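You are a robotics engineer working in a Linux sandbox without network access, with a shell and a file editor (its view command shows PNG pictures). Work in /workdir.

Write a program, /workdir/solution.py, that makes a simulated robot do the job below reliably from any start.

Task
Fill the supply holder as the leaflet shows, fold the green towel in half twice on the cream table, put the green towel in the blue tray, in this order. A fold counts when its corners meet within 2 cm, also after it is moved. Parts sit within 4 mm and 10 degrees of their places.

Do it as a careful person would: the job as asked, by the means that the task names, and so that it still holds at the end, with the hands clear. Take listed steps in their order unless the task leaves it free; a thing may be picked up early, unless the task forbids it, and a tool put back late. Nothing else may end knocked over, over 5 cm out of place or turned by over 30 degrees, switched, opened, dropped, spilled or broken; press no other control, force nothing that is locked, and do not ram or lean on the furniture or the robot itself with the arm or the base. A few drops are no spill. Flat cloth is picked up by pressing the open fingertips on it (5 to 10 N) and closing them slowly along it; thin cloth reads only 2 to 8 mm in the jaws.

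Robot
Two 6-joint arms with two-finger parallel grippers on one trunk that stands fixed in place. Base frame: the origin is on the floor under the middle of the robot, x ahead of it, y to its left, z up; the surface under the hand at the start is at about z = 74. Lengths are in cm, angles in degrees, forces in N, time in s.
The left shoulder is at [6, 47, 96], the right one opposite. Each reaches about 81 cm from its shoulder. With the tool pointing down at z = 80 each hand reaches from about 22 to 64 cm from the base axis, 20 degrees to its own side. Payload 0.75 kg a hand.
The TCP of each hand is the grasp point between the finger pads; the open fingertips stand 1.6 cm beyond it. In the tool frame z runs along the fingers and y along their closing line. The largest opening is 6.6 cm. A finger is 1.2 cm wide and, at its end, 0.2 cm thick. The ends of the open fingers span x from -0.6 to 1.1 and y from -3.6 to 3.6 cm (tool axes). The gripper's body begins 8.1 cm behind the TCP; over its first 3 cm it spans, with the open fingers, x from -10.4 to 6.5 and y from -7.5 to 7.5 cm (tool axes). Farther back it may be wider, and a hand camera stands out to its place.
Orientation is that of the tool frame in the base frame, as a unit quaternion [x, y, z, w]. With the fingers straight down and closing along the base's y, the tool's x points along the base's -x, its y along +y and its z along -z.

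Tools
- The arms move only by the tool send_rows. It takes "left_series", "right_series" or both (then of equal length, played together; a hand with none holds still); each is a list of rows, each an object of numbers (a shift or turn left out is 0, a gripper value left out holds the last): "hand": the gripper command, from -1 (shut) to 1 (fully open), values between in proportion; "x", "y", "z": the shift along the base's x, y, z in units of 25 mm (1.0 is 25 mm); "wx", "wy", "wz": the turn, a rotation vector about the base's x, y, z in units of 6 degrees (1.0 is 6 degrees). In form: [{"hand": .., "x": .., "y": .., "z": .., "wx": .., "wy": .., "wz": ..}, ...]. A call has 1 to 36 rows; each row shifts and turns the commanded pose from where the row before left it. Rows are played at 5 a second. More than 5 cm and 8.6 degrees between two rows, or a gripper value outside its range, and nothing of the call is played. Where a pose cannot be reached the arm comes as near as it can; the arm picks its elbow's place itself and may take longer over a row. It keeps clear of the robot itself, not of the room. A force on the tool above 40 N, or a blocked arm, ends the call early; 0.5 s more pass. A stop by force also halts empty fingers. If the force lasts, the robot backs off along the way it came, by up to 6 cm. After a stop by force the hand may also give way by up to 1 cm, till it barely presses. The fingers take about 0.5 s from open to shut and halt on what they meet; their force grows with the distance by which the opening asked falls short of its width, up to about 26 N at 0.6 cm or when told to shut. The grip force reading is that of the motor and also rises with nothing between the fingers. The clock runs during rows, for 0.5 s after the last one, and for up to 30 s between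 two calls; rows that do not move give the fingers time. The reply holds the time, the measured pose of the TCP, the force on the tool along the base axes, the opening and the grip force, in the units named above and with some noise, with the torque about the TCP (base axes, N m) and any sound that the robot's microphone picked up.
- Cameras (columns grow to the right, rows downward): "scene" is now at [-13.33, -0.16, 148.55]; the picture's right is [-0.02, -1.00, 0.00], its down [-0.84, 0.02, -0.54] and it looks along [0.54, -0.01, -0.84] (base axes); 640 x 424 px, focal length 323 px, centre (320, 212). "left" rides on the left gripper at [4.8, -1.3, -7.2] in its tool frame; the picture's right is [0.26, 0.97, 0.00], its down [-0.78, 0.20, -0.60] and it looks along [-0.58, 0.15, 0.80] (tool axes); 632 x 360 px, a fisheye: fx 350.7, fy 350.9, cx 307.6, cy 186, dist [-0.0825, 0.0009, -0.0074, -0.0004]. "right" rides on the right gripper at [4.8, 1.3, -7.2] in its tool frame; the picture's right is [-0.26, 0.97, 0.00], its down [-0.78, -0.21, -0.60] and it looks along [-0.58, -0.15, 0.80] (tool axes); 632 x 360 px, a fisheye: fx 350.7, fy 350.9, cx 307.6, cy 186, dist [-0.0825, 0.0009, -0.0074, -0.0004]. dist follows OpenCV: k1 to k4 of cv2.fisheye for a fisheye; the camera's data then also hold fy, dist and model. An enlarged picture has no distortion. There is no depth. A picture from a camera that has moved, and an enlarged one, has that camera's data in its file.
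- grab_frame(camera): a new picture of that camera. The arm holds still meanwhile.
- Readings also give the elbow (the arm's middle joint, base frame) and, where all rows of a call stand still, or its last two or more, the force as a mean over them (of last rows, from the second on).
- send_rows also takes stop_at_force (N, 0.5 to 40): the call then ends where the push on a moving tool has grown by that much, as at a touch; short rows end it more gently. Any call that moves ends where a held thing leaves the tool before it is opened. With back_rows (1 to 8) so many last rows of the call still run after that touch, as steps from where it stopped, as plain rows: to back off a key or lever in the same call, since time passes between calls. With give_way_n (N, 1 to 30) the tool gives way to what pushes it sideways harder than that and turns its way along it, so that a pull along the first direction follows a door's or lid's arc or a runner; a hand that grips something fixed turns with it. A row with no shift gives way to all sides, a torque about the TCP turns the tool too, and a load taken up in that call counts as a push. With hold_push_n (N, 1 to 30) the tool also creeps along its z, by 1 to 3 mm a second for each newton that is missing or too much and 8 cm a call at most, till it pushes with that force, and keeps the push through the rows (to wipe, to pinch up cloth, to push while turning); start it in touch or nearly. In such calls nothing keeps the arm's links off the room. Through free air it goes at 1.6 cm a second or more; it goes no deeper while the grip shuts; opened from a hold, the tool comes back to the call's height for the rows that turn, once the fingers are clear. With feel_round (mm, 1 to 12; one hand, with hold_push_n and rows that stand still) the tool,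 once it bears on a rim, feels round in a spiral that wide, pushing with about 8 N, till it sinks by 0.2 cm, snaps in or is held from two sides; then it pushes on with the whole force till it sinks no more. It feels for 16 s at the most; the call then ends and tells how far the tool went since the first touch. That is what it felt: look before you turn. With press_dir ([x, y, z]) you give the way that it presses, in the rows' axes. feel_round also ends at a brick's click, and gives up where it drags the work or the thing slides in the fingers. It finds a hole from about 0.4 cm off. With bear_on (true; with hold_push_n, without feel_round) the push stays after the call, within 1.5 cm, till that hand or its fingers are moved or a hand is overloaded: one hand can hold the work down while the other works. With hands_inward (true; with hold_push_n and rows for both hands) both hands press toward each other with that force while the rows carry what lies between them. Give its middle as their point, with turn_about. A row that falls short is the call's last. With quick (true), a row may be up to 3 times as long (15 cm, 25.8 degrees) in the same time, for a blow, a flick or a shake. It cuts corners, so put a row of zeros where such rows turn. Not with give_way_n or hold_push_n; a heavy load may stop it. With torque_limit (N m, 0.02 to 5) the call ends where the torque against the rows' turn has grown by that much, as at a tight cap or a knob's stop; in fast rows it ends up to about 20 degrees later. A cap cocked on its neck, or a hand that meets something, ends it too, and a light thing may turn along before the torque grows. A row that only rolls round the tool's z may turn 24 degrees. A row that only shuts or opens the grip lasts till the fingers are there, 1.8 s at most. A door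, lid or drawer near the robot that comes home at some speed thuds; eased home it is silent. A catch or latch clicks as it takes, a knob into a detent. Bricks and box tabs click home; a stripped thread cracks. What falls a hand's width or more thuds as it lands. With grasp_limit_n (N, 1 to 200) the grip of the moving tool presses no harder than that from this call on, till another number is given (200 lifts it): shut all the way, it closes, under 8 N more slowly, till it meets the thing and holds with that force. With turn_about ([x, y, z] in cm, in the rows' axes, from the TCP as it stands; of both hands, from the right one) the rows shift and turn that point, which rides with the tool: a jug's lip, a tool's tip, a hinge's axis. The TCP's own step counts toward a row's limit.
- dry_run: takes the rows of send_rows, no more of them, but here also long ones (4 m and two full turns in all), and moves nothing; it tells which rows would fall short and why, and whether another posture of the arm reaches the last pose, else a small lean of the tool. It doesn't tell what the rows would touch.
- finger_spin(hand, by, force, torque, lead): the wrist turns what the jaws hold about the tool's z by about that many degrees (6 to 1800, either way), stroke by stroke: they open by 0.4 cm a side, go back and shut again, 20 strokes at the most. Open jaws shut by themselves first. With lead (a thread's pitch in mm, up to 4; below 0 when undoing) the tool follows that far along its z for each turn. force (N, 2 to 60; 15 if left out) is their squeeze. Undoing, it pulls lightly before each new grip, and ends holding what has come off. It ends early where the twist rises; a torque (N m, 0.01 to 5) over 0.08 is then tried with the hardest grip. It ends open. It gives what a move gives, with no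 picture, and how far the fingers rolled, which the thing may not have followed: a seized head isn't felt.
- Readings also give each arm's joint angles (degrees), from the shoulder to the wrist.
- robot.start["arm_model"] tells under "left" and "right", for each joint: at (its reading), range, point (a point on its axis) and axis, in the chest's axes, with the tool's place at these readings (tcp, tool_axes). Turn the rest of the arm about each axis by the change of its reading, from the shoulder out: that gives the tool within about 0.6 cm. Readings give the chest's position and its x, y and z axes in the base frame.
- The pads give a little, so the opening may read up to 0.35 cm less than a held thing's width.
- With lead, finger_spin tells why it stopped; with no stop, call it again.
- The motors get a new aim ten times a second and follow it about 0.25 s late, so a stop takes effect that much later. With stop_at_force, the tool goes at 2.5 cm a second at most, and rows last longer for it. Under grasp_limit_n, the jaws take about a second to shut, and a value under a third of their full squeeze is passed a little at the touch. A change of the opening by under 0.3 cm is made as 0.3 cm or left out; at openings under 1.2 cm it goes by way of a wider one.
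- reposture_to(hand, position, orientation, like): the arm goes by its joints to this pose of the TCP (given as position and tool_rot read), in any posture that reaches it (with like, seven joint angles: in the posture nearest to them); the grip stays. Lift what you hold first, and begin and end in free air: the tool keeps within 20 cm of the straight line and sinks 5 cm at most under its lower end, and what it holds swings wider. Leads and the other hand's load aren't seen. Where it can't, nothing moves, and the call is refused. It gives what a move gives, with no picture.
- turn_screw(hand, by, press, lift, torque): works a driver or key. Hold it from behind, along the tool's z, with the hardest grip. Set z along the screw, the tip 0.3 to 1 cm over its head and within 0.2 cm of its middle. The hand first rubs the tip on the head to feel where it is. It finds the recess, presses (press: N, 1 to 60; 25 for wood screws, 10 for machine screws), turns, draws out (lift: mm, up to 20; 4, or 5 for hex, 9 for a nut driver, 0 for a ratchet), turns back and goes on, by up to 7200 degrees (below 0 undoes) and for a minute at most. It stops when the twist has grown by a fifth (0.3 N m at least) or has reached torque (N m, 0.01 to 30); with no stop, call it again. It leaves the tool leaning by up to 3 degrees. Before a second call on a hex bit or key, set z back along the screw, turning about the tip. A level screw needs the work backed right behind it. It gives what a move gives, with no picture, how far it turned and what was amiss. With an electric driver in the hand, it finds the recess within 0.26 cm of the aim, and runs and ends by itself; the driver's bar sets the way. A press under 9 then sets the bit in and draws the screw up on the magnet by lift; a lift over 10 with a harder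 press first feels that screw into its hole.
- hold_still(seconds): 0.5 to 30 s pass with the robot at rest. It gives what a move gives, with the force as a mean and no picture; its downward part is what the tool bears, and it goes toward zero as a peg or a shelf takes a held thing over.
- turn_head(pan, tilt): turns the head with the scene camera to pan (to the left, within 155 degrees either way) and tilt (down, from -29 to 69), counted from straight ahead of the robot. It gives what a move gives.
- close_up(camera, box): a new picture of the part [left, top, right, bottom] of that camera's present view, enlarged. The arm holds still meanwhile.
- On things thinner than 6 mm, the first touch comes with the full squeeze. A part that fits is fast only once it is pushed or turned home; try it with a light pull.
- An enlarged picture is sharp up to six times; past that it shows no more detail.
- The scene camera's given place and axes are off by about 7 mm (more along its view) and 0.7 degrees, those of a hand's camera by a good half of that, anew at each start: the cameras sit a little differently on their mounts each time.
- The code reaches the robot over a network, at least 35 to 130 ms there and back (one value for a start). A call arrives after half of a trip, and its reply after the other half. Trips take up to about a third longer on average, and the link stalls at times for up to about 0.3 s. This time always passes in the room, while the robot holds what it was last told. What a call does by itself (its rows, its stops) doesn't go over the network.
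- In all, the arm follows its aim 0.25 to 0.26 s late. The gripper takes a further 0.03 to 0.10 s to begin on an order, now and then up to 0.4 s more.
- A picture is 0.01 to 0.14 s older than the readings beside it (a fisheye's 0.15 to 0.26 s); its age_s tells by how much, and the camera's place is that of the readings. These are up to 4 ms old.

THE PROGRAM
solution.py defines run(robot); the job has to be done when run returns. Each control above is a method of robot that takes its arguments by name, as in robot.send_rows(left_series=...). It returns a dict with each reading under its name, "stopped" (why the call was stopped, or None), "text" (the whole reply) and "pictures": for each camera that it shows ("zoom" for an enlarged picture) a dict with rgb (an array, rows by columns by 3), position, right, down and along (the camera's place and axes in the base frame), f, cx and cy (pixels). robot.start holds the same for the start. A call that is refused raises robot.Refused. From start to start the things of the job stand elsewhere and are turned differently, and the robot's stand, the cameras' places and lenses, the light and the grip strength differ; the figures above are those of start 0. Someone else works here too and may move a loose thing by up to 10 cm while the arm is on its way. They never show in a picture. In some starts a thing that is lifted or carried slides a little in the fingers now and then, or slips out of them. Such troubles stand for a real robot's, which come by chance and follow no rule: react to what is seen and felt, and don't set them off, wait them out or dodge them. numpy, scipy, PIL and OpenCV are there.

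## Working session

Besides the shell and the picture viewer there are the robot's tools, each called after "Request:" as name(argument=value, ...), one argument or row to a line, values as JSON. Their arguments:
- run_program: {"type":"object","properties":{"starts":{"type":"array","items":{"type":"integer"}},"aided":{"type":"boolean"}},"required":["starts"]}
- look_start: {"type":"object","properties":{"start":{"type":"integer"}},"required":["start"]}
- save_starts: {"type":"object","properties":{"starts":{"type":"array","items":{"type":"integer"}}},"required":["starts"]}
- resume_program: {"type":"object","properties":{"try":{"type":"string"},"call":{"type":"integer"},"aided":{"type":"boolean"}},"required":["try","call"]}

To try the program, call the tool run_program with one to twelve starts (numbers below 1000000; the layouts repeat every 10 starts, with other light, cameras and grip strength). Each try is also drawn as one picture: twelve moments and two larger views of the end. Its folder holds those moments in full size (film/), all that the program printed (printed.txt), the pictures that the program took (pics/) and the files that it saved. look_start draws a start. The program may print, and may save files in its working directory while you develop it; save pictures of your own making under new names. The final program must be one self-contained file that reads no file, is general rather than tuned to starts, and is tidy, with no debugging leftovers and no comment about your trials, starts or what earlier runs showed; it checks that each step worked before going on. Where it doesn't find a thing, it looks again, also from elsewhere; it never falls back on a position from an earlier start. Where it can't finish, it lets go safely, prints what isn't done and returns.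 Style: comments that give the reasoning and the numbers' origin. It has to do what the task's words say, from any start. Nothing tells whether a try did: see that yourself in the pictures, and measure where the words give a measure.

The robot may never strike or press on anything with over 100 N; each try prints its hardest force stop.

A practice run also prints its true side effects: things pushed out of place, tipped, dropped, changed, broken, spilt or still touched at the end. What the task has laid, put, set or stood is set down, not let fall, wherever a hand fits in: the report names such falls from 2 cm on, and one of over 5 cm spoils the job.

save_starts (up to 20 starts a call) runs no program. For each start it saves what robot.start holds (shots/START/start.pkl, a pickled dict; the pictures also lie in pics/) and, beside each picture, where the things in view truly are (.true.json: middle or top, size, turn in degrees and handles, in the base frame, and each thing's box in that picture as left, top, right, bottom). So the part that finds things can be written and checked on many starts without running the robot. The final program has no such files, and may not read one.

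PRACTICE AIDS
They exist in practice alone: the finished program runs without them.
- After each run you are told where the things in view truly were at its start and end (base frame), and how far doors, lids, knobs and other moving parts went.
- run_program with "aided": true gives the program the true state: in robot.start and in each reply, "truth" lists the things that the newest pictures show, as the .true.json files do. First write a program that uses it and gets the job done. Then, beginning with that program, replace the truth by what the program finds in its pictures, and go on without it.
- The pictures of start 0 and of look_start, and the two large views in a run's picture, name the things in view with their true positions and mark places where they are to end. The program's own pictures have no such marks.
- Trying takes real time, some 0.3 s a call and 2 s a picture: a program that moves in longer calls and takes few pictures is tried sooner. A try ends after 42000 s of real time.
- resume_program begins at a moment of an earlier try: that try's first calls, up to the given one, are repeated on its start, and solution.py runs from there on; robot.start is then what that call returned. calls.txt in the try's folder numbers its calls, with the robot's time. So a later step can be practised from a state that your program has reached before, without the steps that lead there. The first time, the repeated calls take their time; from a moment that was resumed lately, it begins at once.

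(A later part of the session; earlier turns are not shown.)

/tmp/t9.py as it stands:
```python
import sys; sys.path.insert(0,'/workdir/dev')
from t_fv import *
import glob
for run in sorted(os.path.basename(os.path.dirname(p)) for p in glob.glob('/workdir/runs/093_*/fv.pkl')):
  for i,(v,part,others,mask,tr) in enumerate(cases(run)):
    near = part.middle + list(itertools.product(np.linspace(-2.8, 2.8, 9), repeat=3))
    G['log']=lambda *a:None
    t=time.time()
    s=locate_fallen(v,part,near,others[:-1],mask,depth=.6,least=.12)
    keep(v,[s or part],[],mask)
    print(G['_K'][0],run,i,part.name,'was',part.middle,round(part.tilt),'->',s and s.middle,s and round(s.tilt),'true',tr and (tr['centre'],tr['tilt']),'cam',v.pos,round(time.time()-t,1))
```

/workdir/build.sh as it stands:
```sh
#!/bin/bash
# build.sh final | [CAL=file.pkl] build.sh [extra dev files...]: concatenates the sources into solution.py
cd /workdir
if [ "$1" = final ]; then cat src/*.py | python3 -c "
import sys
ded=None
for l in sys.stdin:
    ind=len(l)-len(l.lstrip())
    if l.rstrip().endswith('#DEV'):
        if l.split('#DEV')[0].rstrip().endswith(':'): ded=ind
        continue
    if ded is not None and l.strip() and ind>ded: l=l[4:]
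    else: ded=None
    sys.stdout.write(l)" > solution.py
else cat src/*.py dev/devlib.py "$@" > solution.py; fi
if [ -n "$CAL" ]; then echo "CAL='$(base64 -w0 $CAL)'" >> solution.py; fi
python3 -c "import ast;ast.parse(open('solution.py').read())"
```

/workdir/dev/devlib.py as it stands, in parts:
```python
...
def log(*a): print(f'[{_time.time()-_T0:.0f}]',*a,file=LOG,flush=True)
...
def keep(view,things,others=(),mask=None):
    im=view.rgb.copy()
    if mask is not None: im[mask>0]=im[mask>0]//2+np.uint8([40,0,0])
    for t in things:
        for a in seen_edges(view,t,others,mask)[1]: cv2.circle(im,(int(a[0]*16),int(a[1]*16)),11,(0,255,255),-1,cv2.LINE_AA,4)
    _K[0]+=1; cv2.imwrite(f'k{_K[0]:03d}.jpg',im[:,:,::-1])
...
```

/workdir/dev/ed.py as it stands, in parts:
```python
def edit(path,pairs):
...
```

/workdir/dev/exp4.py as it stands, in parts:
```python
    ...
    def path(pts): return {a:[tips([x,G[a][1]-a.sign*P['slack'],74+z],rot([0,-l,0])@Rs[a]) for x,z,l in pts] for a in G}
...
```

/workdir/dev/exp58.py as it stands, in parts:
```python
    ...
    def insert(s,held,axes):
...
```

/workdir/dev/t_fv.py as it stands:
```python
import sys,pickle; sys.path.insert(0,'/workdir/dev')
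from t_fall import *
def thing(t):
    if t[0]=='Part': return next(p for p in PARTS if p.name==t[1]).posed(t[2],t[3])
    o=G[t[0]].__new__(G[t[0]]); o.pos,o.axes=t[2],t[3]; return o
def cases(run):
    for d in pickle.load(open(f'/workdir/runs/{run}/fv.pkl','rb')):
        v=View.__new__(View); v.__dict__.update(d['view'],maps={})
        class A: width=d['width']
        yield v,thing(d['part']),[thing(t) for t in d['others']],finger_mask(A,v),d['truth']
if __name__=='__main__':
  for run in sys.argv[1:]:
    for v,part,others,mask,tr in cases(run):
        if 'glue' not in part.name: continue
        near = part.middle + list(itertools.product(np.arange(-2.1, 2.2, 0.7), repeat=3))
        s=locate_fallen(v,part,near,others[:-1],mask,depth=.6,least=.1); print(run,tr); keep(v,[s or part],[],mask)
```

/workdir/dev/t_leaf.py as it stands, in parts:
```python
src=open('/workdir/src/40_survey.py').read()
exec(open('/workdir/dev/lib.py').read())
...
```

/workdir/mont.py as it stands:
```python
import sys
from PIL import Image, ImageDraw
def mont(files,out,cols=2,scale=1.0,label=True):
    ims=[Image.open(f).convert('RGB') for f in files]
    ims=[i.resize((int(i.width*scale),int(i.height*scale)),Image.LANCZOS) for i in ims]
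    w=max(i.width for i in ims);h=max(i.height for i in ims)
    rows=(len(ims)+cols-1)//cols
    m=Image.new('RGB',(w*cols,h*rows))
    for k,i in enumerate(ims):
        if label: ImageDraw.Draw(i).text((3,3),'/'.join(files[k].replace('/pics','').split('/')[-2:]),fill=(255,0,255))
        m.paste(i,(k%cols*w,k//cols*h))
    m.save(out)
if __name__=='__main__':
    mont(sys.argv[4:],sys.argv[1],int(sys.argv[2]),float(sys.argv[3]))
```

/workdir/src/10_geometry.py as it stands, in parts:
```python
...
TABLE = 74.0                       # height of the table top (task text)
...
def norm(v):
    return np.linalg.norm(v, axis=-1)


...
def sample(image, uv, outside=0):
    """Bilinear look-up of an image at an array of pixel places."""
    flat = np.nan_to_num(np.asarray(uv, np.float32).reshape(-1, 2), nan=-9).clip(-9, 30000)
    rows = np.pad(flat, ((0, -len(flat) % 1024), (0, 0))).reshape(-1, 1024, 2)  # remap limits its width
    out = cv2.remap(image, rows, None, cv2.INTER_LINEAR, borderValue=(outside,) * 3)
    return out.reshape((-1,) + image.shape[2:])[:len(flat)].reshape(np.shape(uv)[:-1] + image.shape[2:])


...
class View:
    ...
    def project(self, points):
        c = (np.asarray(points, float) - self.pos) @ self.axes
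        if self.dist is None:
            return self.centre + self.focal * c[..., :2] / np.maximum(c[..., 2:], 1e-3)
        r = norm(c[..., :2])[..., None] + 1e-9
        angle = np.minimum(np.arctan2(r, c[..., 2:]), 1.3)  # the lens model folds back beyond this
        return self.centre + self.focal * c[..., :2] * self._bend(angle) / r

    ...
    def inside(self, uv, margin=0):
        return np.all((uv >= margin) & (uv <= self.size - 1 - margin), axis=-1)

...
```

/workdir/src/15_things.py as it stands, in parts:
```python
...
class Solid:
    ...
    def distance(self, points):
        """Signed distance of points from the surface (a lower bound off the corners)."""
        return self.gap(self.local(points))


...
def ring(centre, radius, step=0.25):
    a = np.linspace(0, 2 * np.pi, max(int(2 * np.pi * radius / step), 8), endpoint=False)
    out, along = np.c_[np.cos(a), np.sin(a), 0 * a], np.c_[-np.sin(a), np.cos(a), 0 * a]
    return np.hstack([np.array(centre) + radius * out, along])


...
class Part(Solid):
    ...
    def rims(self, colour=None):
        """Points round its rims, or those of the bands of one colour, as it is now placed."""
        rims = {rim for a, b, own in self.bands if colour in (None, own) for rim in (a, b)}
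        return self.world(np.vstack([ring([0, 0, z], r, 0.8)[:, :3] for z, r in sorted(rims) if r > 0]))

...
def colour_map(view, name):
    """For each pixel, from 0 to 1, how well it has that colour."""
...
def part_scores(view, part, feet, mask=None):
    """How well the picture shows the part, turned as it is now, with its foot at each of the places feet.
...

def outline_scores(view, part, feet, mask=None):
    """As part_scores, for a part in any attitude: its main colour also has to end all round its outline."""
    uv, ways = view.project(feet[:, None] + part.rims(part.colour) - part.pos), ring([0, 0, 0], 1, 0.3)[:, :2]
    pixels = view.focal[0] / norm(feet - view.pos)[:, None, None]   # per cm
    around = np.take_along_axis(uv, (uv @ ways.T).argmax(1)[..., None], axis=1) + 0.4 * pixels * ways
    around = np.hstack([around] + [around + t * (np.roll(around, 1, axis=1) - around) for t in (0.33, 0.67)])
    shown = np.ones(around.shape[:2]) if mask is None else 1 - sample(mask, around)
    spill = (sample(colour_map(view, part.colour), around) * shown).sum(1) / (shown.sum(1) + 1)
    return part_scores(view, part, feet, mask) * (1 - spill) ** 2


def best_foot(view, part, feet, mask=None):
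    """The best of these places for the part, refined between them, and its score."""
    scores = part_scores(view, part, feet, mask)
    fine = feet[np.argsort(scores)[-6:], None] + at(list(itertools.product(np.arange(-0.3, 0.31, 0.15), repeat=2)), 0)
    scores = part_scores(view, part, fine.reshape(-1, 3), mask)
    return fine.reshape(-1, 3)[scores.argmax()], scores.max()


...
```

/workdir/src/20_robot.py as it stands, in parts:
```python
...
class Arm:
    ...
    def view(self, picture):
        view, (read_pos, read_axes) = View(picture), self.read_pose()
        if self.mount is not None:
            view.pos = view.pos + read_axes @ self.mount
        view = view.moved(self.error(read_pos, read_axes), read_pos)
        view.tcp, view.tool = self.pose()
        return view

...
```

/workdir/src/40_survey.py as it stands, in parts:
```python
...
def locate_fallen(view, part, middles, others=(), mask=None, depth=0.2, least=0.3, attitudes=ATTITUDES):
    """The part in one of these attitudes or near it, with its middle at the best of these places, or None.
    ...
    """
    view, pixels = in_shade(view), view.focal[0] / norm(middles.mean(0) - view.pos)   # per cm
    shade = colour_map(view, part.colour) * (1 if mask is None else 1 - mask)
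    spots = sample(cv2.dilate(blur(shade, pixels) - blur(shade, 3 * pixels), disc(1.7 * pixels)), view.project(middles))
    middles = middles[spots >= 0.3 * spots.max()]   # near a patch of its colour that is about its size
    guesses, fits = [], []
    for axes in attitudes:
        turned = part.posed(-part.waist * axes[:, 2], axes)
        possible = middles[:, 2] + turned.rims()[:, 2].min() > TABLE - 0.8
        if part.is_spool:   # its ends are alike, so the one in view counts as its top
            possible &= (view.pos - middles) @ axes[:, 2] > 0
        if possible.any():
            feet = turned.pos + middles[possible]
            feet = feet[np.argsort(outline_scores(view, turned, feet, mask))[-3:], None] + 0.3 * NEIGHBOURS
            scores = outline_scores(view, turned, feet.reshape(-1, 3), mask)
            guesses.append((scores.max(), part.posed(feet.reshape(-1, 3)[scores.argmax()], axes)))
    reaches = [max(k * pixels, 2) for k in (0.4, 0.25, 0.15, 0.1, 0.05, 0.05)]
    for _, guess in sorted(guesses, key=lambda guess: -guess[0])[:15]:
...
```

View /tmp/m1.jpg

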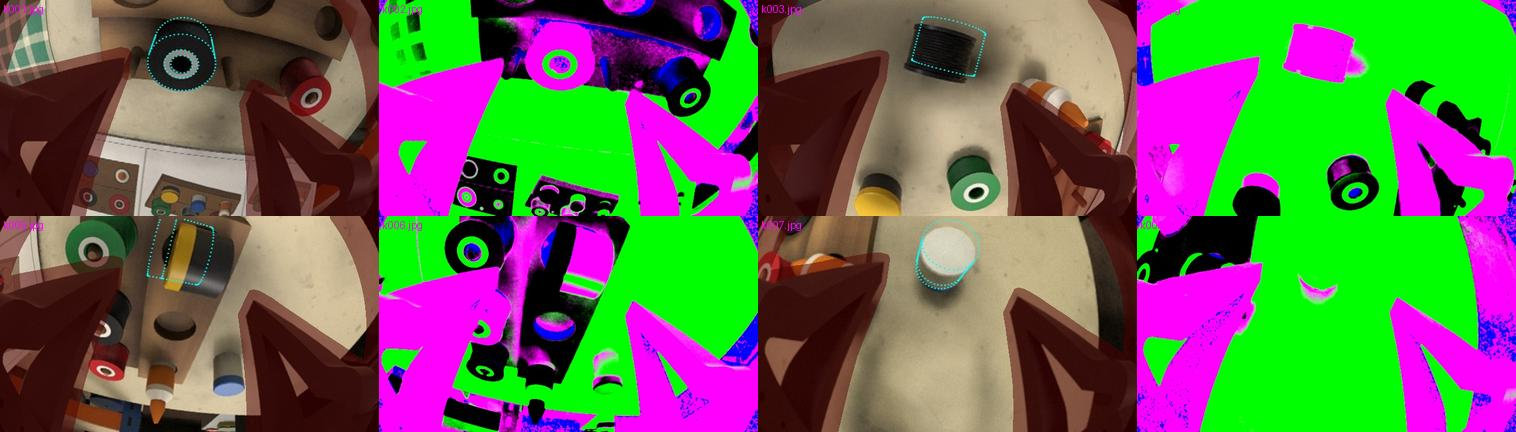

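```bash
cd /workdir && cp -r src /tmp/src_before_e10 && cat > /tmp/e10.py <<'E'
import sys; sys.path.insert(0,'/workdir/dev')
from ed import edit
edit('/workdir/src/15_things.py',[
(('def outline_scores(','def best_foot('),'''def outline_scores(view, part, feet, mask=None):
    """As part_scores, for a part in any attitude: its main colour also has to end all round its outline,
    or at least to change in brightness there, as from a black part to its shadow."""
    uv, ways = view.project(feet[:, None] + part.rims(part.colour) - part.pos), ring([0, 0, 0], 1, 0.3)[:, :2]
    pixels = view.focal[0] / norm(feet - view.pos)[:, None, None]   # per cm
    hull = np.take_along_axis(uv, (uv @ ways.T).argmax(1)[..., None], axis=1)
    outer, inner = (np.hstack([side + t * (np.roll(side, 1, axis=1) - side) for t in (0, 0.33, 0.67)])
                    for side in (hull + 0.4 * pixels * ways, hull - 0.4 * pixels * ways))
    step = np.log((sample(view.rgb, outer).mean(2) + 10) / (sample(view.rgb, inner).mean(2) + 10))
    shown = np.ones(step.shape) if mask is None else 1 - sample(mask, outer)
    spill = sample(colour_map(view, part.colour), outer) * np.clip(2 - step / 0.2, 0, 1)
    return part_scores(view, part, feet, mask) * (1 - (spill * shown).sum(1) / (shown.sum(1) + 1)) ** 2


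''')])
edit('/workdir/src/40_survey.py',[
('''        possible = middles[:, 2] + turned.rims()[:, 2].min() > TABLE - 0.8
''','''        rims = middles[:, None] + np.vstack([turned.rims(), turned.pos])
        gaps = [rims[..., 2].min(1) - TABLE] + [other.distance(rims).min(1) for other in others]
        possible = (gaps[0] > -0.8) & (np.min(gaps, axis=0) < 0.9)   # neither sunk in the table nor afloat
''')])
E
cat dev/ed.py; python3 /tmp/e10.py && ./build.sh dev/exp58.py && grep -n "def best_foot" -B4 src/15_things.py && python3 /tmp/t9.py
```

```text
def edit(path,pairs):
    s=open(path).read()
    for a,b in pairs:
        if isinstance(a,tuple):
            i=s.index(a[0]); j=s.index(a[1],i) if a[1] else len(s); s=s[:i]+b+s[j:]
        else:
            assert s.count(a)==1,(path,s.count(a),a); s=s.replace(a,b)
    open(path,'w').write(s)
266-    spill = sample(colour_map(view, part.colour), outer) * np.clip(2 - step / 0.2, 0, 1)
267-    return part_scores(view, part, feet, mask) * (1 - (spill * shown).sum(1) / (shown.sum(1) + 1)) ** 2
268-
269-
270:def best_foot(view, part, feet, mask=None):
1 093_start402 0 glue bottle was [57.65 44.68 76.61] 90 -> [56.41 42.75 77.34] 69 true ([55.8, 41.1, 77.8], 70) cam [55.88 49.02 90.07] 2.5
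2 093_start402 1 glue bottle was [56.38 43.02 77.69] 71 -> [56.31 43.03 77.69] 70 true ([55.8, 41.1, 77.8], 70) cam [54.47 42.53 91.89] 3.1
3 093_start402 2 fuse jar was [48.84 43.59 76.53] 177 -> None None true ([48.5, 42.4, 76.1], 180) cam [50.66 48.97 89.66] 1.5
4 093_start402 3 fuse jar was [48.84 43.59 76.54] 177 -> [48.79 43.7  75.78] 179 true ([48.5, 42.4, 76.1], 180) cam [50.3  48.89 89.58] 1.5
5 093_start402 4 fuse jar was [48.84 43.59 76.54] 177 -> None None true ([48.5, 42.4, 76.1], 180) cam [50.61 48.76 89.55] 1.5
6 093_start402 5 fuse jar was [48.84 43.59 76.54] 177 -> None None true ([48.5, 42.4, 76.1], 180) cam [50.53 48.75 89.6 ] 1.5
7 093_start402 6 fuse jar was [48.84 43.59 76.54] 177 -> None None true ([48.5, 42.4, 76.1], 180) cam [50.52 48.82 89.43] 1.5
8 093_start405 0 black spool was [56.65 31.07 76.27] 1 -> [56.64 31.02 76.36] 0 true ([57.2, 32.3, 76.3], 180) cam [49.39 30.82 89.24] 2.2
9 093_start405 1 black spool was [54.26 28.96 78.59] 89 -> [56.37 31.67 76.81] 1 true ([57.2, 32.3, 76.3], 180) cam [47.96 16.1  81.29] 1.9
10 093_start405 2 grease pot was [52.08 27.84 76.64] 5 -> [51.74 27.02 76.99] 24 true None cam [48.11 31.91 90.5 ] 2.5
11 093_start405 3 grease pot was [51.74 27.02 76.99] 24 -> [51.56 27.42 76.99] 9 true None cam [46.91 27.87 90.79] 2.7
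12 093_start406 0 green spool was [52.88 41.77 75.99] 6 -> [51.8  41.22 77.15] 10 true ([50.7, 39.6, 77.3], 22) cam [56.42 42.17 89.38] 2.1
13 093_start408 0 green spool was [58.64 31.28 76.31] 67 -> [57.52 30.53 77.48] 67 true ([56.8, 31.3, 77.4], 67) cam [50.15 34.07 88.88] 2.2
14 093_start408 1 green spool was [57.52 30.53 77.48] 67 -> [57.34 30.29 77.76] 77 true ([56.8, 31.3, 77.4], 67) cam [46.04 38.77 82.78] 2.3
15 093_start408 2 glue bottle was [40.94 28.81 76.6 ] 87 -> [40.78 28.34 76.03] 90 true ([42.4, 29.3, 75.5], 90) cam [26.56 31.35 81.99] 2.5
16 093_start408 3 glue bottle was [38.7  26.53 79.  ] 88 -> [41.6  29.09 75.71] 91 true ([42.4, 29.3, 75.5], 90) cam [38.72 28.66 93.87] 1.9
17 093_start408 4 glue bottle was [40.94 28.8  76.6 ] 88 -> [40.61 28.85 75.64] 89 true ([42.4, 29.3, 75.5], 90) cam [26.54 31.15 81.97] 2.5
18 093_start408 5 glue bottle was [40.33 27.63 77.27] 89 -> [41.82 28.55 75.84] 89 true ([42.4, 29.3, 75.5], 90) cam [31.4  17.07 82.55] 2.5
19 093_start408 6 glue bottle was [45.89 39.65 76.3 ] 89 -> [46.39 39.6  75.83] 90 true ([44.8, 40.7, 75.5], 90) cam [32.07 41.12 82.75] 2.7
20 093_start408 7 glue bottle was [46.39 39.6  75.83] 90 -> [46.37 39.5  75.84] 90 true ([44.8, 40.7, 75.5], 90) cam [32.39 40.89 80.2 ] 2.7
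21 093_start409 0 glue bottle was [41.16 35.36 76.02] 91 -> [41.27 35.41 75.4 ] 91 true ([43.1, 34.9, 75.5], 90) cam [41.59 31.58 89.76] 2.8
22 093_start409 1 glue bottle was [41.27 35.41 75.4 ] 91 -> [41.3  35.4  75.37] 90 true ([43.1, 34.9, 75.5], 90) cam [41.33 33.95 89.41] 2.8
23 093_start410 0 black spool was [63.25 37.78 75.96] 90 -> [62.89 37.4  76.27] 89 true ([63.1, 35.9, 76.1], 90) cam [52.29 39.06 85.39] 2.0
24 093_start410 1 black spool was [62.1  37.64 76.76] 89 -> [62.78 37.57 76.28] 90 true ([63.1, 35.9, 76.1], 90) cam [52.57 38.89 87.55] 2.0
25 093_start410 2 black spool was [41.23 56.21 75.99] 90 -> None None true ([41.7, 54.6, 76.2], 90) cam [39.53 56.23 90.3 ] 2.0
26 093_start410 3 black spool was [41.03 56.24 78.26] 86 -> [40.67 55.97 76.  ] 90 true ([41.7, 54.6, 76.2], 90) cam [39.35 51.12 91.69] 1.9
27 093_start410 4 fuse jar was [51.75 42.04 76.6 ] 1 -> [50.11 40.92 78.03] 1 true ([50.7, 39.7, 78.1], 0) cam [48.8  48.88 89.08] 1.6
28 093_start410 5 fuse jar was [50.11 40.92 78.03] 1 -> [50.25 40.91 78.05] 9 true ([50.7, 39.7, 78.1], 0) cam [48.05 45.07 91.93] 2.4
29 093_start413 0 black spool was [64.24 40.37 76.24] 90 -> [64.11 40.33 76.26] 89 true ([64.0, 40.1, 76.2], 90) cam [53.54 39.54 86.13] 2.2
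30 093_start413 1 black spool was [63.95 40.84 76.24] 87 -> [63.47 40.42 76.82] 94 true ([64.0, 40.1, 76.2], 90) cam [54.1  36.8  85.93] 2.2
31 093_start413 2 black spool was [37.62 35.53 76.58] 90 -> [37.52 35.34 76.08] 90 true ([37.9, 35.3, 76.2], 90) cam [36.27 30.36 89.67] 2.2
32 093_start413 3 black spool was [37.53 35.33 76.09] 90 -> [37.52 35.31 76.06] 90 true ([37.9, 35.3, 76.2], 90) cam [36.12 29.68 89.31] 2.0
33 093_start413 4 grease pot was [52.68 29.28 76.02] 88 -> [51.71 28.87 78.33] 87 true ([51.8, 28.7, 76.9], 89) cam [53.02 23.08 88.56] 2.4
34 093_start413 5 grease pot was [51.47 29.38 76.84] 89 -> [53.72 27.23 77.07] 90 true ([51.8, 28.7, 76.9], 89) cam [51.87 20.67 88.45] 2.2
```

```bash
cd /workdir && cat > /tmp/t10.py <<'E'
import sys; sys.path.insert(0,'/workdir/dev')
from t_fv import *
for run,i in (('093_start410',2),('093_start413',4),('093_start413',5),('093_start413',1),('093_start405',2),('093_start406',0)):
    v,part,others,mask,tr=list(cases(run))[i]
    near = part.middle + list(itertools.product(np.linspace(-2.8, 2.8, 9), repeat=3))
    s=locate_fallen(v,part,near,others[:-1],mask,depth=.6,least=.0)
    keep(v,[s or part],[],mask)
E
python3 /tmp/t10.py; cd /tmp/mock && python3 /workdir/mont.py /tmp/m1.jpg 3 0.8 k00[1-6].jpg
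```

```text
  fallen black spool 681 [np.float64(0.87), np.float64(0.86), np.float64(0.84)] [(np.float64(0.12), [-0.1, -0.9, 0.5]), (np.float64(0.11), [-1.0, -0.3, 0.1]), (np.float64(0.1), [-0.4, -0.8, 0.5])] [40.36 55.02 76.73]
  fallen grease pot 590 [np.float64(0.88), np.float64(0.85), np.float64(0.8)] [(np.float64(0.25), [1.0, -0.1, 0.1]), (np.float64(0.25), [1.0, -0.1, 0.0]), (np.float64(0.16), [0.9, -0.0, -0.3])] [51.71 28.87 78.33]
  fallen grease pot 517 [np.float64(0.9), np.float64(0.85), np.float64(0.83)] [(np.float64(0.3), [-1.0, 0.0, -0.0]), (np.float64(0.14), [-1.0, -0.3, 0.0]), (np.float64(0.12), [-0.7, 0.4, -0.6])] [53.72 27.23 77.07]
  fallen black spool 672 [np.float64(0.87), np.float64(0.82), np.float64(0.8)] [(np.float64(0.28), [0.1, -1.0, -0.1]), (np.float64(0.2), [-0.2, -1.0, 0.1]), (np.float64(0.2), [0.6, -0.0, 0.8])] [63.47 40.42 76.82]
  fallen grease pot 653 [np.float64(0.95), np.float64(0.89), np.float64(0.89)] [(np.float64(0.49), [-0.4, 0.2, 0.9]), (np.float64(0.42), [-0.4, 0.2, 0.9]), (np.float64(0.41), [-0.1, 0.0, 1.0])] [51.74 27.02 76.99]
  fallen green spool 622 [np.float64(0.99), np.float64(0.99), np.float64(0.99)] [(np.float64(0.62), [0.2, -0.0, 1.0]), (np.float64(0.6), [0.4, -0.0, 0.9]), (np.float64(0.55), [0.4, 0.1, 0.9])] [51.8  41.22 77.15]
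```

View /tmp/m1.jpg

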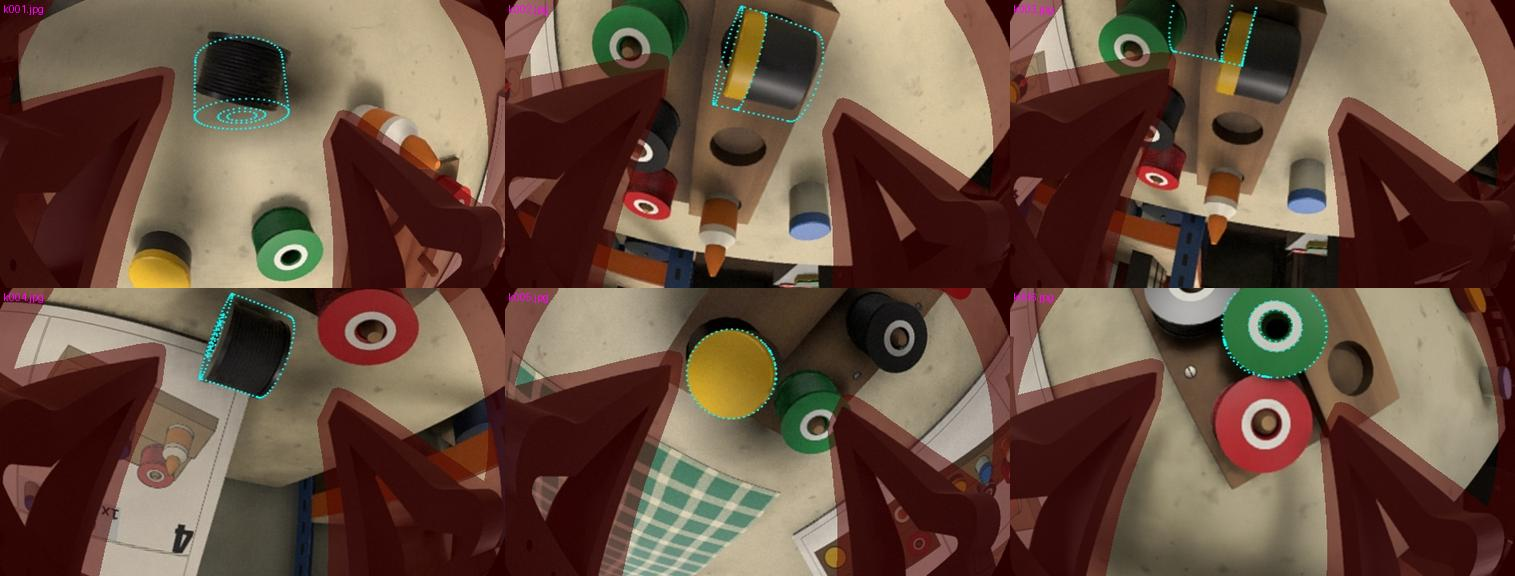

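```bash
cd /workdir && cat > /tmp/e11.py <<'E'
import sys; sys.path.insert(0,'/workdir/dev')
from ed import edit
edit('/workdir/src/15_things.py',[
(('def outline_scores(','def best_foot('),'''def outline_scores(view, part, feet, mask=None):
    """As part_scores, for a part in any attitude: the picture also has to change all round the outline of its
    main colour. That tells a black part from its shadow, and a part's size and so its distance."""
    uv, ways = view.project(feet[:, None] + part.rims(part.colour) - part.pos), ring([0, 0, 0], 1, 0.3)[:, :2]
    pixels = view.focal[0] / norm(feet - view.pos)[:, None, None]   # per cm
    hull = np.take_along_axis(uv, (uv @ ways.T).argmax(1)[..., None], axis=1)
    outer, inner = (np.hstack([side + t * (np.roll(side, 1, axis=1) - side) for t in (0, 0.33, 0.67)])
                    for side in (hull + 0.35 * pixels * ways, hull - 0.35 * pixels * ways))
    step = norm(np.log((sample(view.rgb, outer) + 10.0) / (sample(view.rgb, inner) + 10.0)))
    shown = view.inside(outer) * (1 if mask is None else 1 - sample(mask, outer))
    ended = np.interp(step, [0.25, 0.6], [0, 1]) * np.maximum(1 - sample(colour_map(view, part.colour), outer), step > 0.6)
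    return part_scores(view, part, feet, mask) * ((ended * shown).sum(1) / (0.8 * shown.sum(1) + 0.2 * shown.shape[1])) ** 2


''')])
E
python3 /tmp/e11.py && ./build.sh dev/exp58.py && python3 /tmp/t9.py | cut -c1-150; python3 /tmp/t10.py; cd /tmp/mock && python3 /workdir/mont.py /tmp/m1.jpg 3 0.8 k00[1-6].jpg
```

```text
1 093_start402 0 glue bottle was [57.65 44.68 76.61] 90 -> [56.44 42.2  76.7 ] 65 true ([55.8, 41.1, 77.8], 70) cam [55.88 49.02 90.07] 2.8
2 093_start402 1 glue bottle was [56.38 43.02 77.69] 71 -> [56.32 43.04 77.71] 71 true ([55.8, 41.1, 77.8], 70) cam [54.47 42.53 91.89] 3.7
3 093_start402 2 fuse jar was [48.84 43.59 76.53] 177 -> None None true ([48.5, 42.4, 76.1], 180) cam [50.66 48.97 89.66] 1.8
4 093_start402 3 fuse jar was [48.84 43.59 76.54] 177 -> None None true ([48.5, 42.4, 76.1], 180) cam [50.3  48.89 89.58] 1.8
5 093_start402 4 fuse jar was [48.84 43.59 76.54] 177 -> None None true ([48.5, 42.4, 76.1], 180) cam [50.61 48.76 89.55] 1.9
6 093_start402 5 fuse jar was [48.84 43.59 76.54] 177 -> None None true ([48.5, 42.4, 76.1], 180) cam [50.53 48.75 89.6 ] 1.8
7 093_start402 6 fuse jar was [48.84 43.59 76.54] 177 -> None None true ([48.5, 42.4, 76.1], 180) cam [50.52 48.82 89.43] 1.8
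8 093_start405 0 black spool was [56.65 31.07 76.27] 1 -> [56.64 31.02 76.36] 0 true ([57.2, 32.3, 76.3], 180) cam [49.39 30.82 89.24] 2.7
9 093_start405 1 black spool was [54.26 28.96 78.59] 89 -> [53.96 25.93 77.23] 92 true ([57.2, 32.3, 76.3], 180) cam [47.96 16.1  81.29] 2.5
10 093_start405 2 grease pot was [52.08 27.84 76.64] 5 -> [51.74 27.02 76.99] 24 true None cam [48.11 31.91 90.5 ] 3.2
11 093_start405 3 grease pot was [51.74 27.02 76.99] 24 -> [51.56 27.42 76.99] 9 true None cam [46.91 27.87 90.79] 3.0
12 093_start406 0 green spool was [52.88 41.77 75.99] 6 -> [51.75 41.19 77.12] 12 true ([50.7, 39.6, 77.3], 22) cam [56.42 42.17 89.38] 2.3
13 093_start408 0 green spool was [58.64 31.28 76.31] 67 -> [57.52 30.53 77.48] 67 true ([56.8, 31.3, 77.4], 67) cam [50.15 34.07 88.88] 2.4
14 093_start408 1 green spool was [57.52 30.53 77.48] 67 -> [57.38 30.28 77.77] 78 true ([56.8, 31.3, 77.4], 67) cam [46.04 38.77 82.78] 2.3
15 093_start408 2 glue bottle was [40.94 28.81 76.6 ] 87 -> None None true ([42.4, 29.3, 75.5], 90) cam [26.56 31.35 81.99] 2.6
16 093_start408 3 glue bottle was [38.7  26.53 79.  ] 88 -> [41.61 29.09 75.71] 91 true ([42.4, 29.3, 75.5], 90) cam [38.72 28.66 93.87] 1.8
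17 093_start408 4 glue bottle was [40.94 28.8  76.6 ] 88 -> None None true ([42.4, 29.3, 75.5], 90) cam [26.54 31.15 81.97] 2.6
18 093_start408 5 glue bottle was [40.33 27.63 77.27] 89 -> [43.25 29.83 75.23] 88 true ([42.4, 29.3, 75.5], 90) cam [31.4  17.07 82.55] 2.7
19 093_start408 6 glue bottle was [45.89 39.65 76.3 ] 89 -> [46.47 39.59 75.8 ] 90 true ([44.8, 40.7, 75.5], 90) cam [32.07 41.12 82.75] 2.9
20 093_start408 7 glue bottle was [46.39 39.6  75.83] 90 -> [46.37 39.5  75.84] 90 true ([44.8, 40.7, 75.5], 90) cam [32.39 40.89 80.2 ] 2.7
21 093_start409 0 glue bottle was [41.16 35.36 76.02] 91 -> [41.33 35.48 75.12] 89 true ([43.1, 34.9, 75.5], 90) cam [41.59 31.58 89.76] 3.0
22 093_start409 1 glue bottle was [41.27 35.41 75.4 ] 91 -> [41.33 35.4  75.15] 89 true ([43.1, 34.9, 75.5], 90) cam [41.33 33.95 89.41] 3.4
23 093_start410 0 black spool was [63.25 37.78 75.96] 90 -> [63.5  37.3  75.88] 86 true ([63.1, 35.9, 76.1], 90) cam [52.29 39.06 85.39] 2.4
24 093_start410 1 black spool was [62.1  37.64 76.76] 89 -> [62.83 37.48 76.23] 88 true ([63.1, 35.9, 76.1], 90) cam [52.57 38.89 87.55] 2.4
25 093_start410 2 black spool was [41.23 56.21 75.99] 90 -> [40.62 55.78 76.05] 91 true ([41.7, 54.6, 76.2], 90) cam [39.53 56.23 90.3 ] 2.4
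26 093_start410 3 black spool was [41.03 56.24 78.26] 86 -> [40.68 55.97 76.  ] 90 true ([41.7, 54.6, 76.2], 90) cam [39.35 51.12 91.69] 2.4
27 093_start410 4 fuse jar was [51.75 42.04 76.6 ] 1 -> [50.12 40.99 78.08] 3 true ([50.7, 39.7, 78.1], 0) cam [48.8  48.88 89.08] 2.0
28 093_start410 5 fuse jar was [50.11 40.92 78.03] 1 -> [50.3  40.88 78.03] 11 true ([50.7, 39.7, 78.1], 0) cam [48.05 45.07 91.93] 2.7
29 093_start413 0 black spool was [64.24 40.37 76.24] 90 -> [64.15 40.33 76.23] 89 true ([64.0, 40.1, 76.2], 90) cam [53.54 39.54 86.13] 2.5
30 093_start413 1 black spool was [63.95 40.84 76.24] 87 -> [64.23 40.63 76.41] 90 true ([64.0, 40.1, 76.2], 90) cam [54.1  36.8  85.93] 2.3
31 093_start413 2 black spool was [37.62 35.53 76.58] 90 -> [37.53 35.33 76.09] 90 true ([37.9, 35.3, 76.2], 90) cam [36.27 30.36 89.67] 2.4
32 093_start413 3 black spool was [37.53 35.33 76.09] 90 -> [37.52 35.31 76.06] 90 true ([37.9, 35.3, 76.2], 90) cam [36.12 29.68 89.31] 2.5
33 093_start413 4 grease pot was [52.68 29.28 76.02] 88 -> [51.42 29.42 76.78] 90 true ([51.8, 28.7, 76.9], 89) cam [53.02 23.08 88.56] 3.1
34 093_start413 5 grease pot was [51.47 29.38 76.84] 89 -> [53.85 29.17 77.16] 91 true ([51.8, 28.7, 76.9], 89) cam [51.87 20.67 88.45] 2.8
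  fallen black spool 681 [np.float64(0.37), np.float64(0.35), np.float64(0.33)] [(np.float64(0.23), [0.3, 0.9, -0.0]), (np.float64(0.22), [0.3, 0.9, -0.0]), (np.float64(0.21), [-0.3, -0.9, 0.0])] [40.62 55.78 76.05]
  fallen grease pot 590 [np.float64(0.76), np.float64(0.62), np.float64(0.56)] [(np.float64(0.43), [1.0, -0.1, 0.0]), (np.float64(0.14), [1.0, -0.2, 0.1]), (np.float64(0.13), [-1.0, -0.1, 0.1])] [51.42 29.42 76.78]
  fallen grease pot 517 [np.float64(0.67), np.float64(0.65), np.float64(0.61)] [(np.float64(0.17), [-1.0, 0.1, -0.0]), (np.float64(0.14), [0.0, 1.0, 0.0]), (np.float64(0.1), [1.0, -0.2, -0.0])] [53.85 29.17 77.16]
  fallen black spool 672 [np.float64(0.73), np.float64(0.59), np.float64(0.54)] [(np.float64(0.46), [-0.0, -1.0, -0.0]), (np.float64(0.16), [0.2, -1.0, 0.0]), (np.float64(0.16), [-0.1, -1.0, -0.1])] [64.23 40.63 76.41]
  fallen grease pot 653 [np.float64(0.93), np.float64(0.88), np.float64(0.86)] [(np.float64(0.48), [-0.4, 0.2, 0.9]), (np.float64(0.44), [-0.1, 0.2, 1.0]), (np.float64(0.44), [-0.4, 0.2, 0.9])] [51.74 27.02 76.99]
  fallen green spool 622 [np.float64(0.87), np.float64(0.86), np.float64(0.83)] [(np.float64(0.57), [0.2, 0.0, 1.0]), (np.float64(0.52), [0.4, -0.0, 0.9]), (np.float64(0.52), [0.4, 0.1, 0.9])] [51.75 41.19 77.12]
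```

View /tmp/m1.jpg

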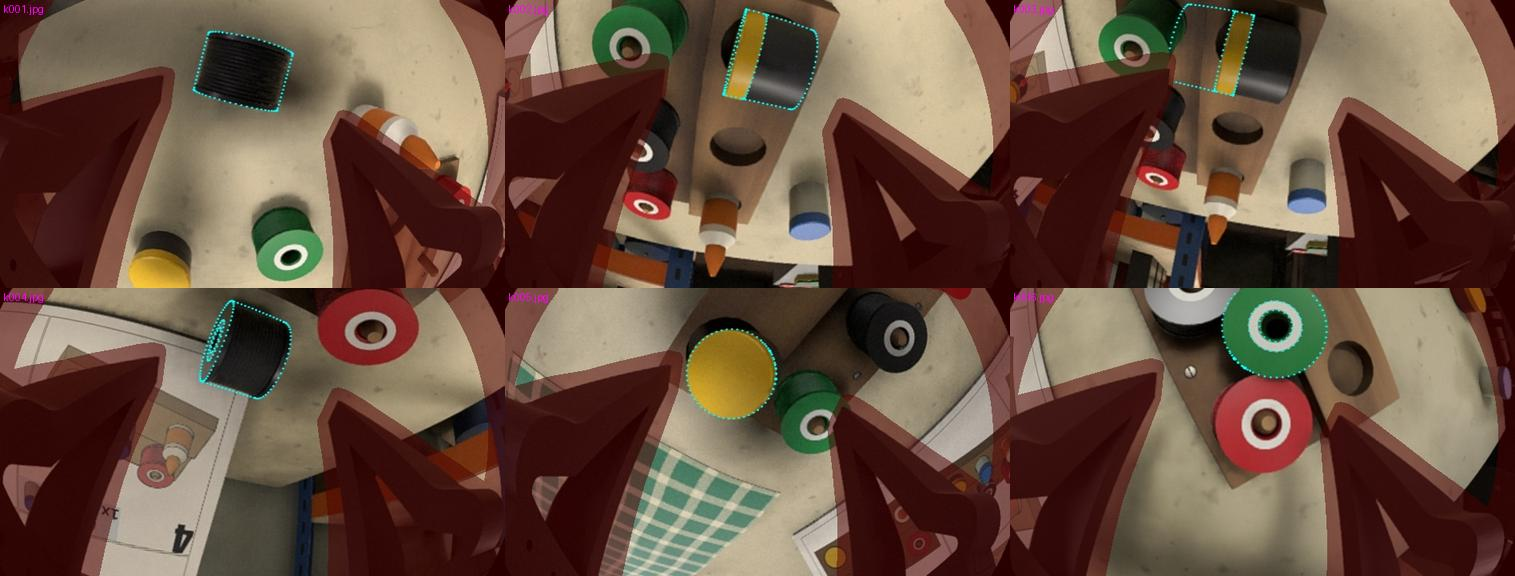

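```bash
cd /workdir && ls runs | tail -10 && ls runs/093_start402/pics | grep zoom | head -40 | tr '\n' ' ' && grep -c . runs/093_start402/log.txt && grep -n "fallen\|TRUE" runs/093_start402/log.txt | head -24 | cut -c1-220; head -30 runs/093_start402/calls.txt | cut -c1-150
```

```text
092_start402
092_start403
093_start402
093_start404
093_start405
093_start406
093_start408
093_start409
093_start410
093_start413
006_zoom.json 006_zoom.png 007_zoom.json 007_zoom.png 008_zoom.json 008_zoom.png 009_zoom.json 009_zoom.png 010_zoom.json 010_zoom.png 011_zoom.json 011_zoom.png 013_zoom.json 013_zoom.png 023_zoom.json 023_zoom.png 080_zoom.json 080_zoom.png 081_zoom.json 081_zoom.png 156_zoom.json 156_zoom.png 157_zoom.json 157_zoom.png 187_zoom.json 187_zoom.png 188_zoom.json 188_zoom.png 252_zoom.json 252_zoom.png 253_zoom.json 253_zoom.png 254_zoom.json 254_zoom.png 264_zoom.json 264_zoom.png 265_zoom.json 265_zoom.png 266_zoom.json 266_zoom.png 287
2:[19]   fallen red spool 184 [np.float64(0.98), np.float64(0.7), np.float64(0.68)] [(np.float64(1.09), [-0.0, -0.0, 1.0]), (np.float64(0.23), [-0.8, 0.0, -0.6]), (np.float64(0.2), [-0.6, 0.8, 0.0])] [49.62 29.25 76.2 ]
4:[20]   fallen black spool 461 [np.float64(0.98), np.float64(0.7), np.float64(0.68)] [(np.float64(1.0), [0.0, -0.0, 1.0]), (np.float64(0.24), [0.3, -1.0, 0.1]), (np.float64(0.17), [0.3, -0.3, 0.9])] [38.57 43.49 76.19]
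6:[21]   fallen green spool 244 [np.float64(0.97), np.float64(0.69), np.float64(0.69)] [(np.float64(1.1), [0.0, -0.0, 1.0]), (np.float64(0.37), [0.0, -1.0, -0.2]), (np.float64(0.29), [-0.0, -0.3, 1.0])] [56.27 52.47 75.9
8:[22]   fallen glue bottle 203 [np.float64(0.98), np.float64(0.71), np.float64(0.71)] [(np.float64(0.93), [0.0, 0.0, 1.0]), (np.float64(0.25), [1.0, 0.0, -0.0]), (np.float64(0.23), [-0.2, 1.0, 0.0])] [39.18 35.3  76.63]
10:[23]   fallen grease pot 163 [np.float64(0.99), np.float64(0.95), np.float64(0.8)] [(np.float64(0.96), [-0.0, -0.0, 1.0]), (np.float64(0.34), [-0.3, -0.3, 0.9]), (np.float64(0.22), [0.0, -0.4, 0.9])] [43.66 54.32 75.9
12:[25]   fallen fuse jar 184 [np.float64(1.0), np.float64(1.0), np.float64(0.99)] [(np.float64(1.06), [-0.0, 0.0, 1.0]), (np.float64(0.49), [-0.7, -0.7, 0.0]), (np.float64(0.44), [-0.6, -0.8, 0.0])] [34.45 55.34 75.92]
14:[25] TRUE [] set()
55:[98]   fallen black spool 478 [np.float64(0.98), np.float64(0.68), np.float64(0.66)] [(np.float64(1.13), [0.0, -0.0, 1.0]), (np.float64(0.38), [-0.0, -0.3, 1.0]), (np.float64(0.21), [-0.7, 0.7, -0.0])] [47.5  39.18 75
57:[99]   fallen green spool 244 [np.float64(0.97), np.float64(0.69), np.float64(0.69)] [(np.float64(1.06), [0.0, -0.0, 1.0]), (np.float64(0.36), [0.0, -1.0, -0.2]), (np.float64(0.28), [-0.0, -0.3, 1.0])] [56.27 52.47 75
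59:[100]   fallen glue bottle 201 [np.float64(0.98), np.float64(0.71), np.float64(0.71)] [(np.float64(0.99), [0.0, 0.0, 1.0]), (np.float64(0.27), [1.0, 0.0, -0.0]), (np.float64(0.2), [-0.2, 1.0, -0.0])] [39.19 35.29 76.6
61:[103]   fallen grease pot 163 [np.float64(0.99), np.float64(0.95), np.float64(0.79)] [(np.float64(0.99), [-0.0, -0.0, 1.0]), (np.float64(0.56), [-0.2, -0.2, 1.0]), (np.float64(0.22), [-0.0, -0.4, 0.9])] [43.67 54.32 7
63:[105]   fallen fuse jar 184 [np.float64(1.0), np.float64(1.0), np.float64(0.99)] [(np.float64(0.99), [-0.0, 0.0, 1.0]), (np.float64(0.49), [-0.6, -0.8, 0.0]), (np.float64(0.48), [-0.7, -0.7, 0.0])] [34.45 55.33 75.93]
65:[105] TRUE [('black', [47.2, 38.1, 75.5], 180)] set()
123:[198]   fallen glue bottle 220 [np.float64(0.86), np.float64(0.79), np.float64(0.77)] [(np.float64(0.39), [-0.0, -1.0, -0.0]), (np.float64(0.36), [-0.3, -0.9, 0.2]), (np.float64(0.31), [0.2, -1.0, 0.0])] [57.65 44.68
125:[199]   fallen grease pot 163 [np.float64(0.99), np.float64(0.95), np.float64(0.8)] [(np.float64(0.99), [-0.0, -0.0, 1.0]), (np.float64(0.56), [-0.2, -0.2, 1.0]), (np.float64(0.22), [0.0, -0.4, 0.9])] [43.67 54.32 75
127:[200]   fallen fuse jar 184 [np.float64(1.0), np.float64(1.0), np.float64(0.99)] [(np.float64(1.08), [-0.0, 0.0, 1.0]), (np.float64(0.46), [-0.7, -0.7, 0.0]), (np.float64(0.46), [-0.7, -0.7, 0.0])] [34.46 55.34 75.92
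129:[200] TRUE [('black', [63.3, 36.0, 76.3], 180), ('glue ', [55.8, 41.1, 77.8], 70)] {'glue bottle'}
131:[208]   fallen glue bottle 185 [np.float64(0.93), np.float64(0.91), np.float64(0.9)] [(np.float64(0.33), [-0.3, -0.9, 0.3]), (np.float64(0.27), [0.2, 1.0, -0.0]), (np.float64(0.2), [-1.0, 0.3, -0.1])] [56.38 43.02 77
134:[213]   fallen glue bottle 125 [np.float64(0.97), np.float64(0.96), np.float64(0.9)] [(np.float64(0.4), [-0.3, -0.9, 0.3]), (np.float64(0.35), [0.3, 1.0, -0.0]), (np.float64(0.31), [0.4, 0.9, 0.1])] [56.31 43.02 77.6
143:[239]   fallen glue bottle 209 [np.float64(0.98), np.float64(0.73), np.float64(0.72)] [(np.float64(0.92), [0.0, 0.0, 1.0]), (np.float64(0.25), [1.0, 0.0, -0.0]), (np.float64(0.18), [-0.9, -0.5, 0.0])] [45.64 37.39 76
145:[240]   fallen grease pot 163 [np.float64(0.99), np.float64(0.95), np.float64(0.79)] [(np.float64(0.96), [-0.0, -0.0, 1.0]), (np.float64(0.58), [-0.2, -0.2, 1.0]), (np.float64(0.2), [-0.4, -0.0, 0.9])] [43.67 54.33 7
147:[241]   fallen fuse jar 183 [np.float64(1.0), np.float64(1.0), np.float64(0.99)] [(np.float64(1.07), [-0.0, 0.0, 1.0]), (np.float64(0.47), [-0.7, -0.7, 0.0]), (np.float64(0.44), [-0.7, -0.7, 0.0])] [34.45 55.34 75.92
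149:[241] TRUE [('black', [63.3, 36.0, 76.3], 180)] set()
219:[327]   fallen fuse jar 97 [np.float64(0.62), np.float64(0.58), np.float64(0.55)] [(np.float64(0.25), [-0.7, 0.7, 0.0]), (np.float64(0.15), [-0.0, -0.8, -0.6]), (np.float64(0.12), [0.5, -0.8, 0.0])] [54.42 62.2  76.5
1 3.6 s send_rows
2 4.8 s turn_head
3 5.8 s hold_still
4 5.9 s grab_frame
5 6.0 s close_up
6 6.2 s close_up
7 6.6 s close_up
8 6.8 s close_up
9 7.1 s close_up
10 13.7 s close_up
11 13.8 s close_up
12 17.9 s send_rows
13 19.0 s hold_still
14 19.0 s grab_frame
15 20.0 s send_rows
16 21.1 s hold_still
17 21.2 s grab_frame
18 22.3 s hold_still
19 22.4 s grab_frame
20 22.4 s close_up
21 26.4 s send_rows
22 27.4 s hold_still
23 27.5 s grab_frame
24 30.3 s send_rows
25 31.4 s hold_still
26 31.5 s grab_frame
27 33.0 s send_rows
28 34.1 s send_rows
29 36.7 s send_rows
30 39.6 s send_rows
```

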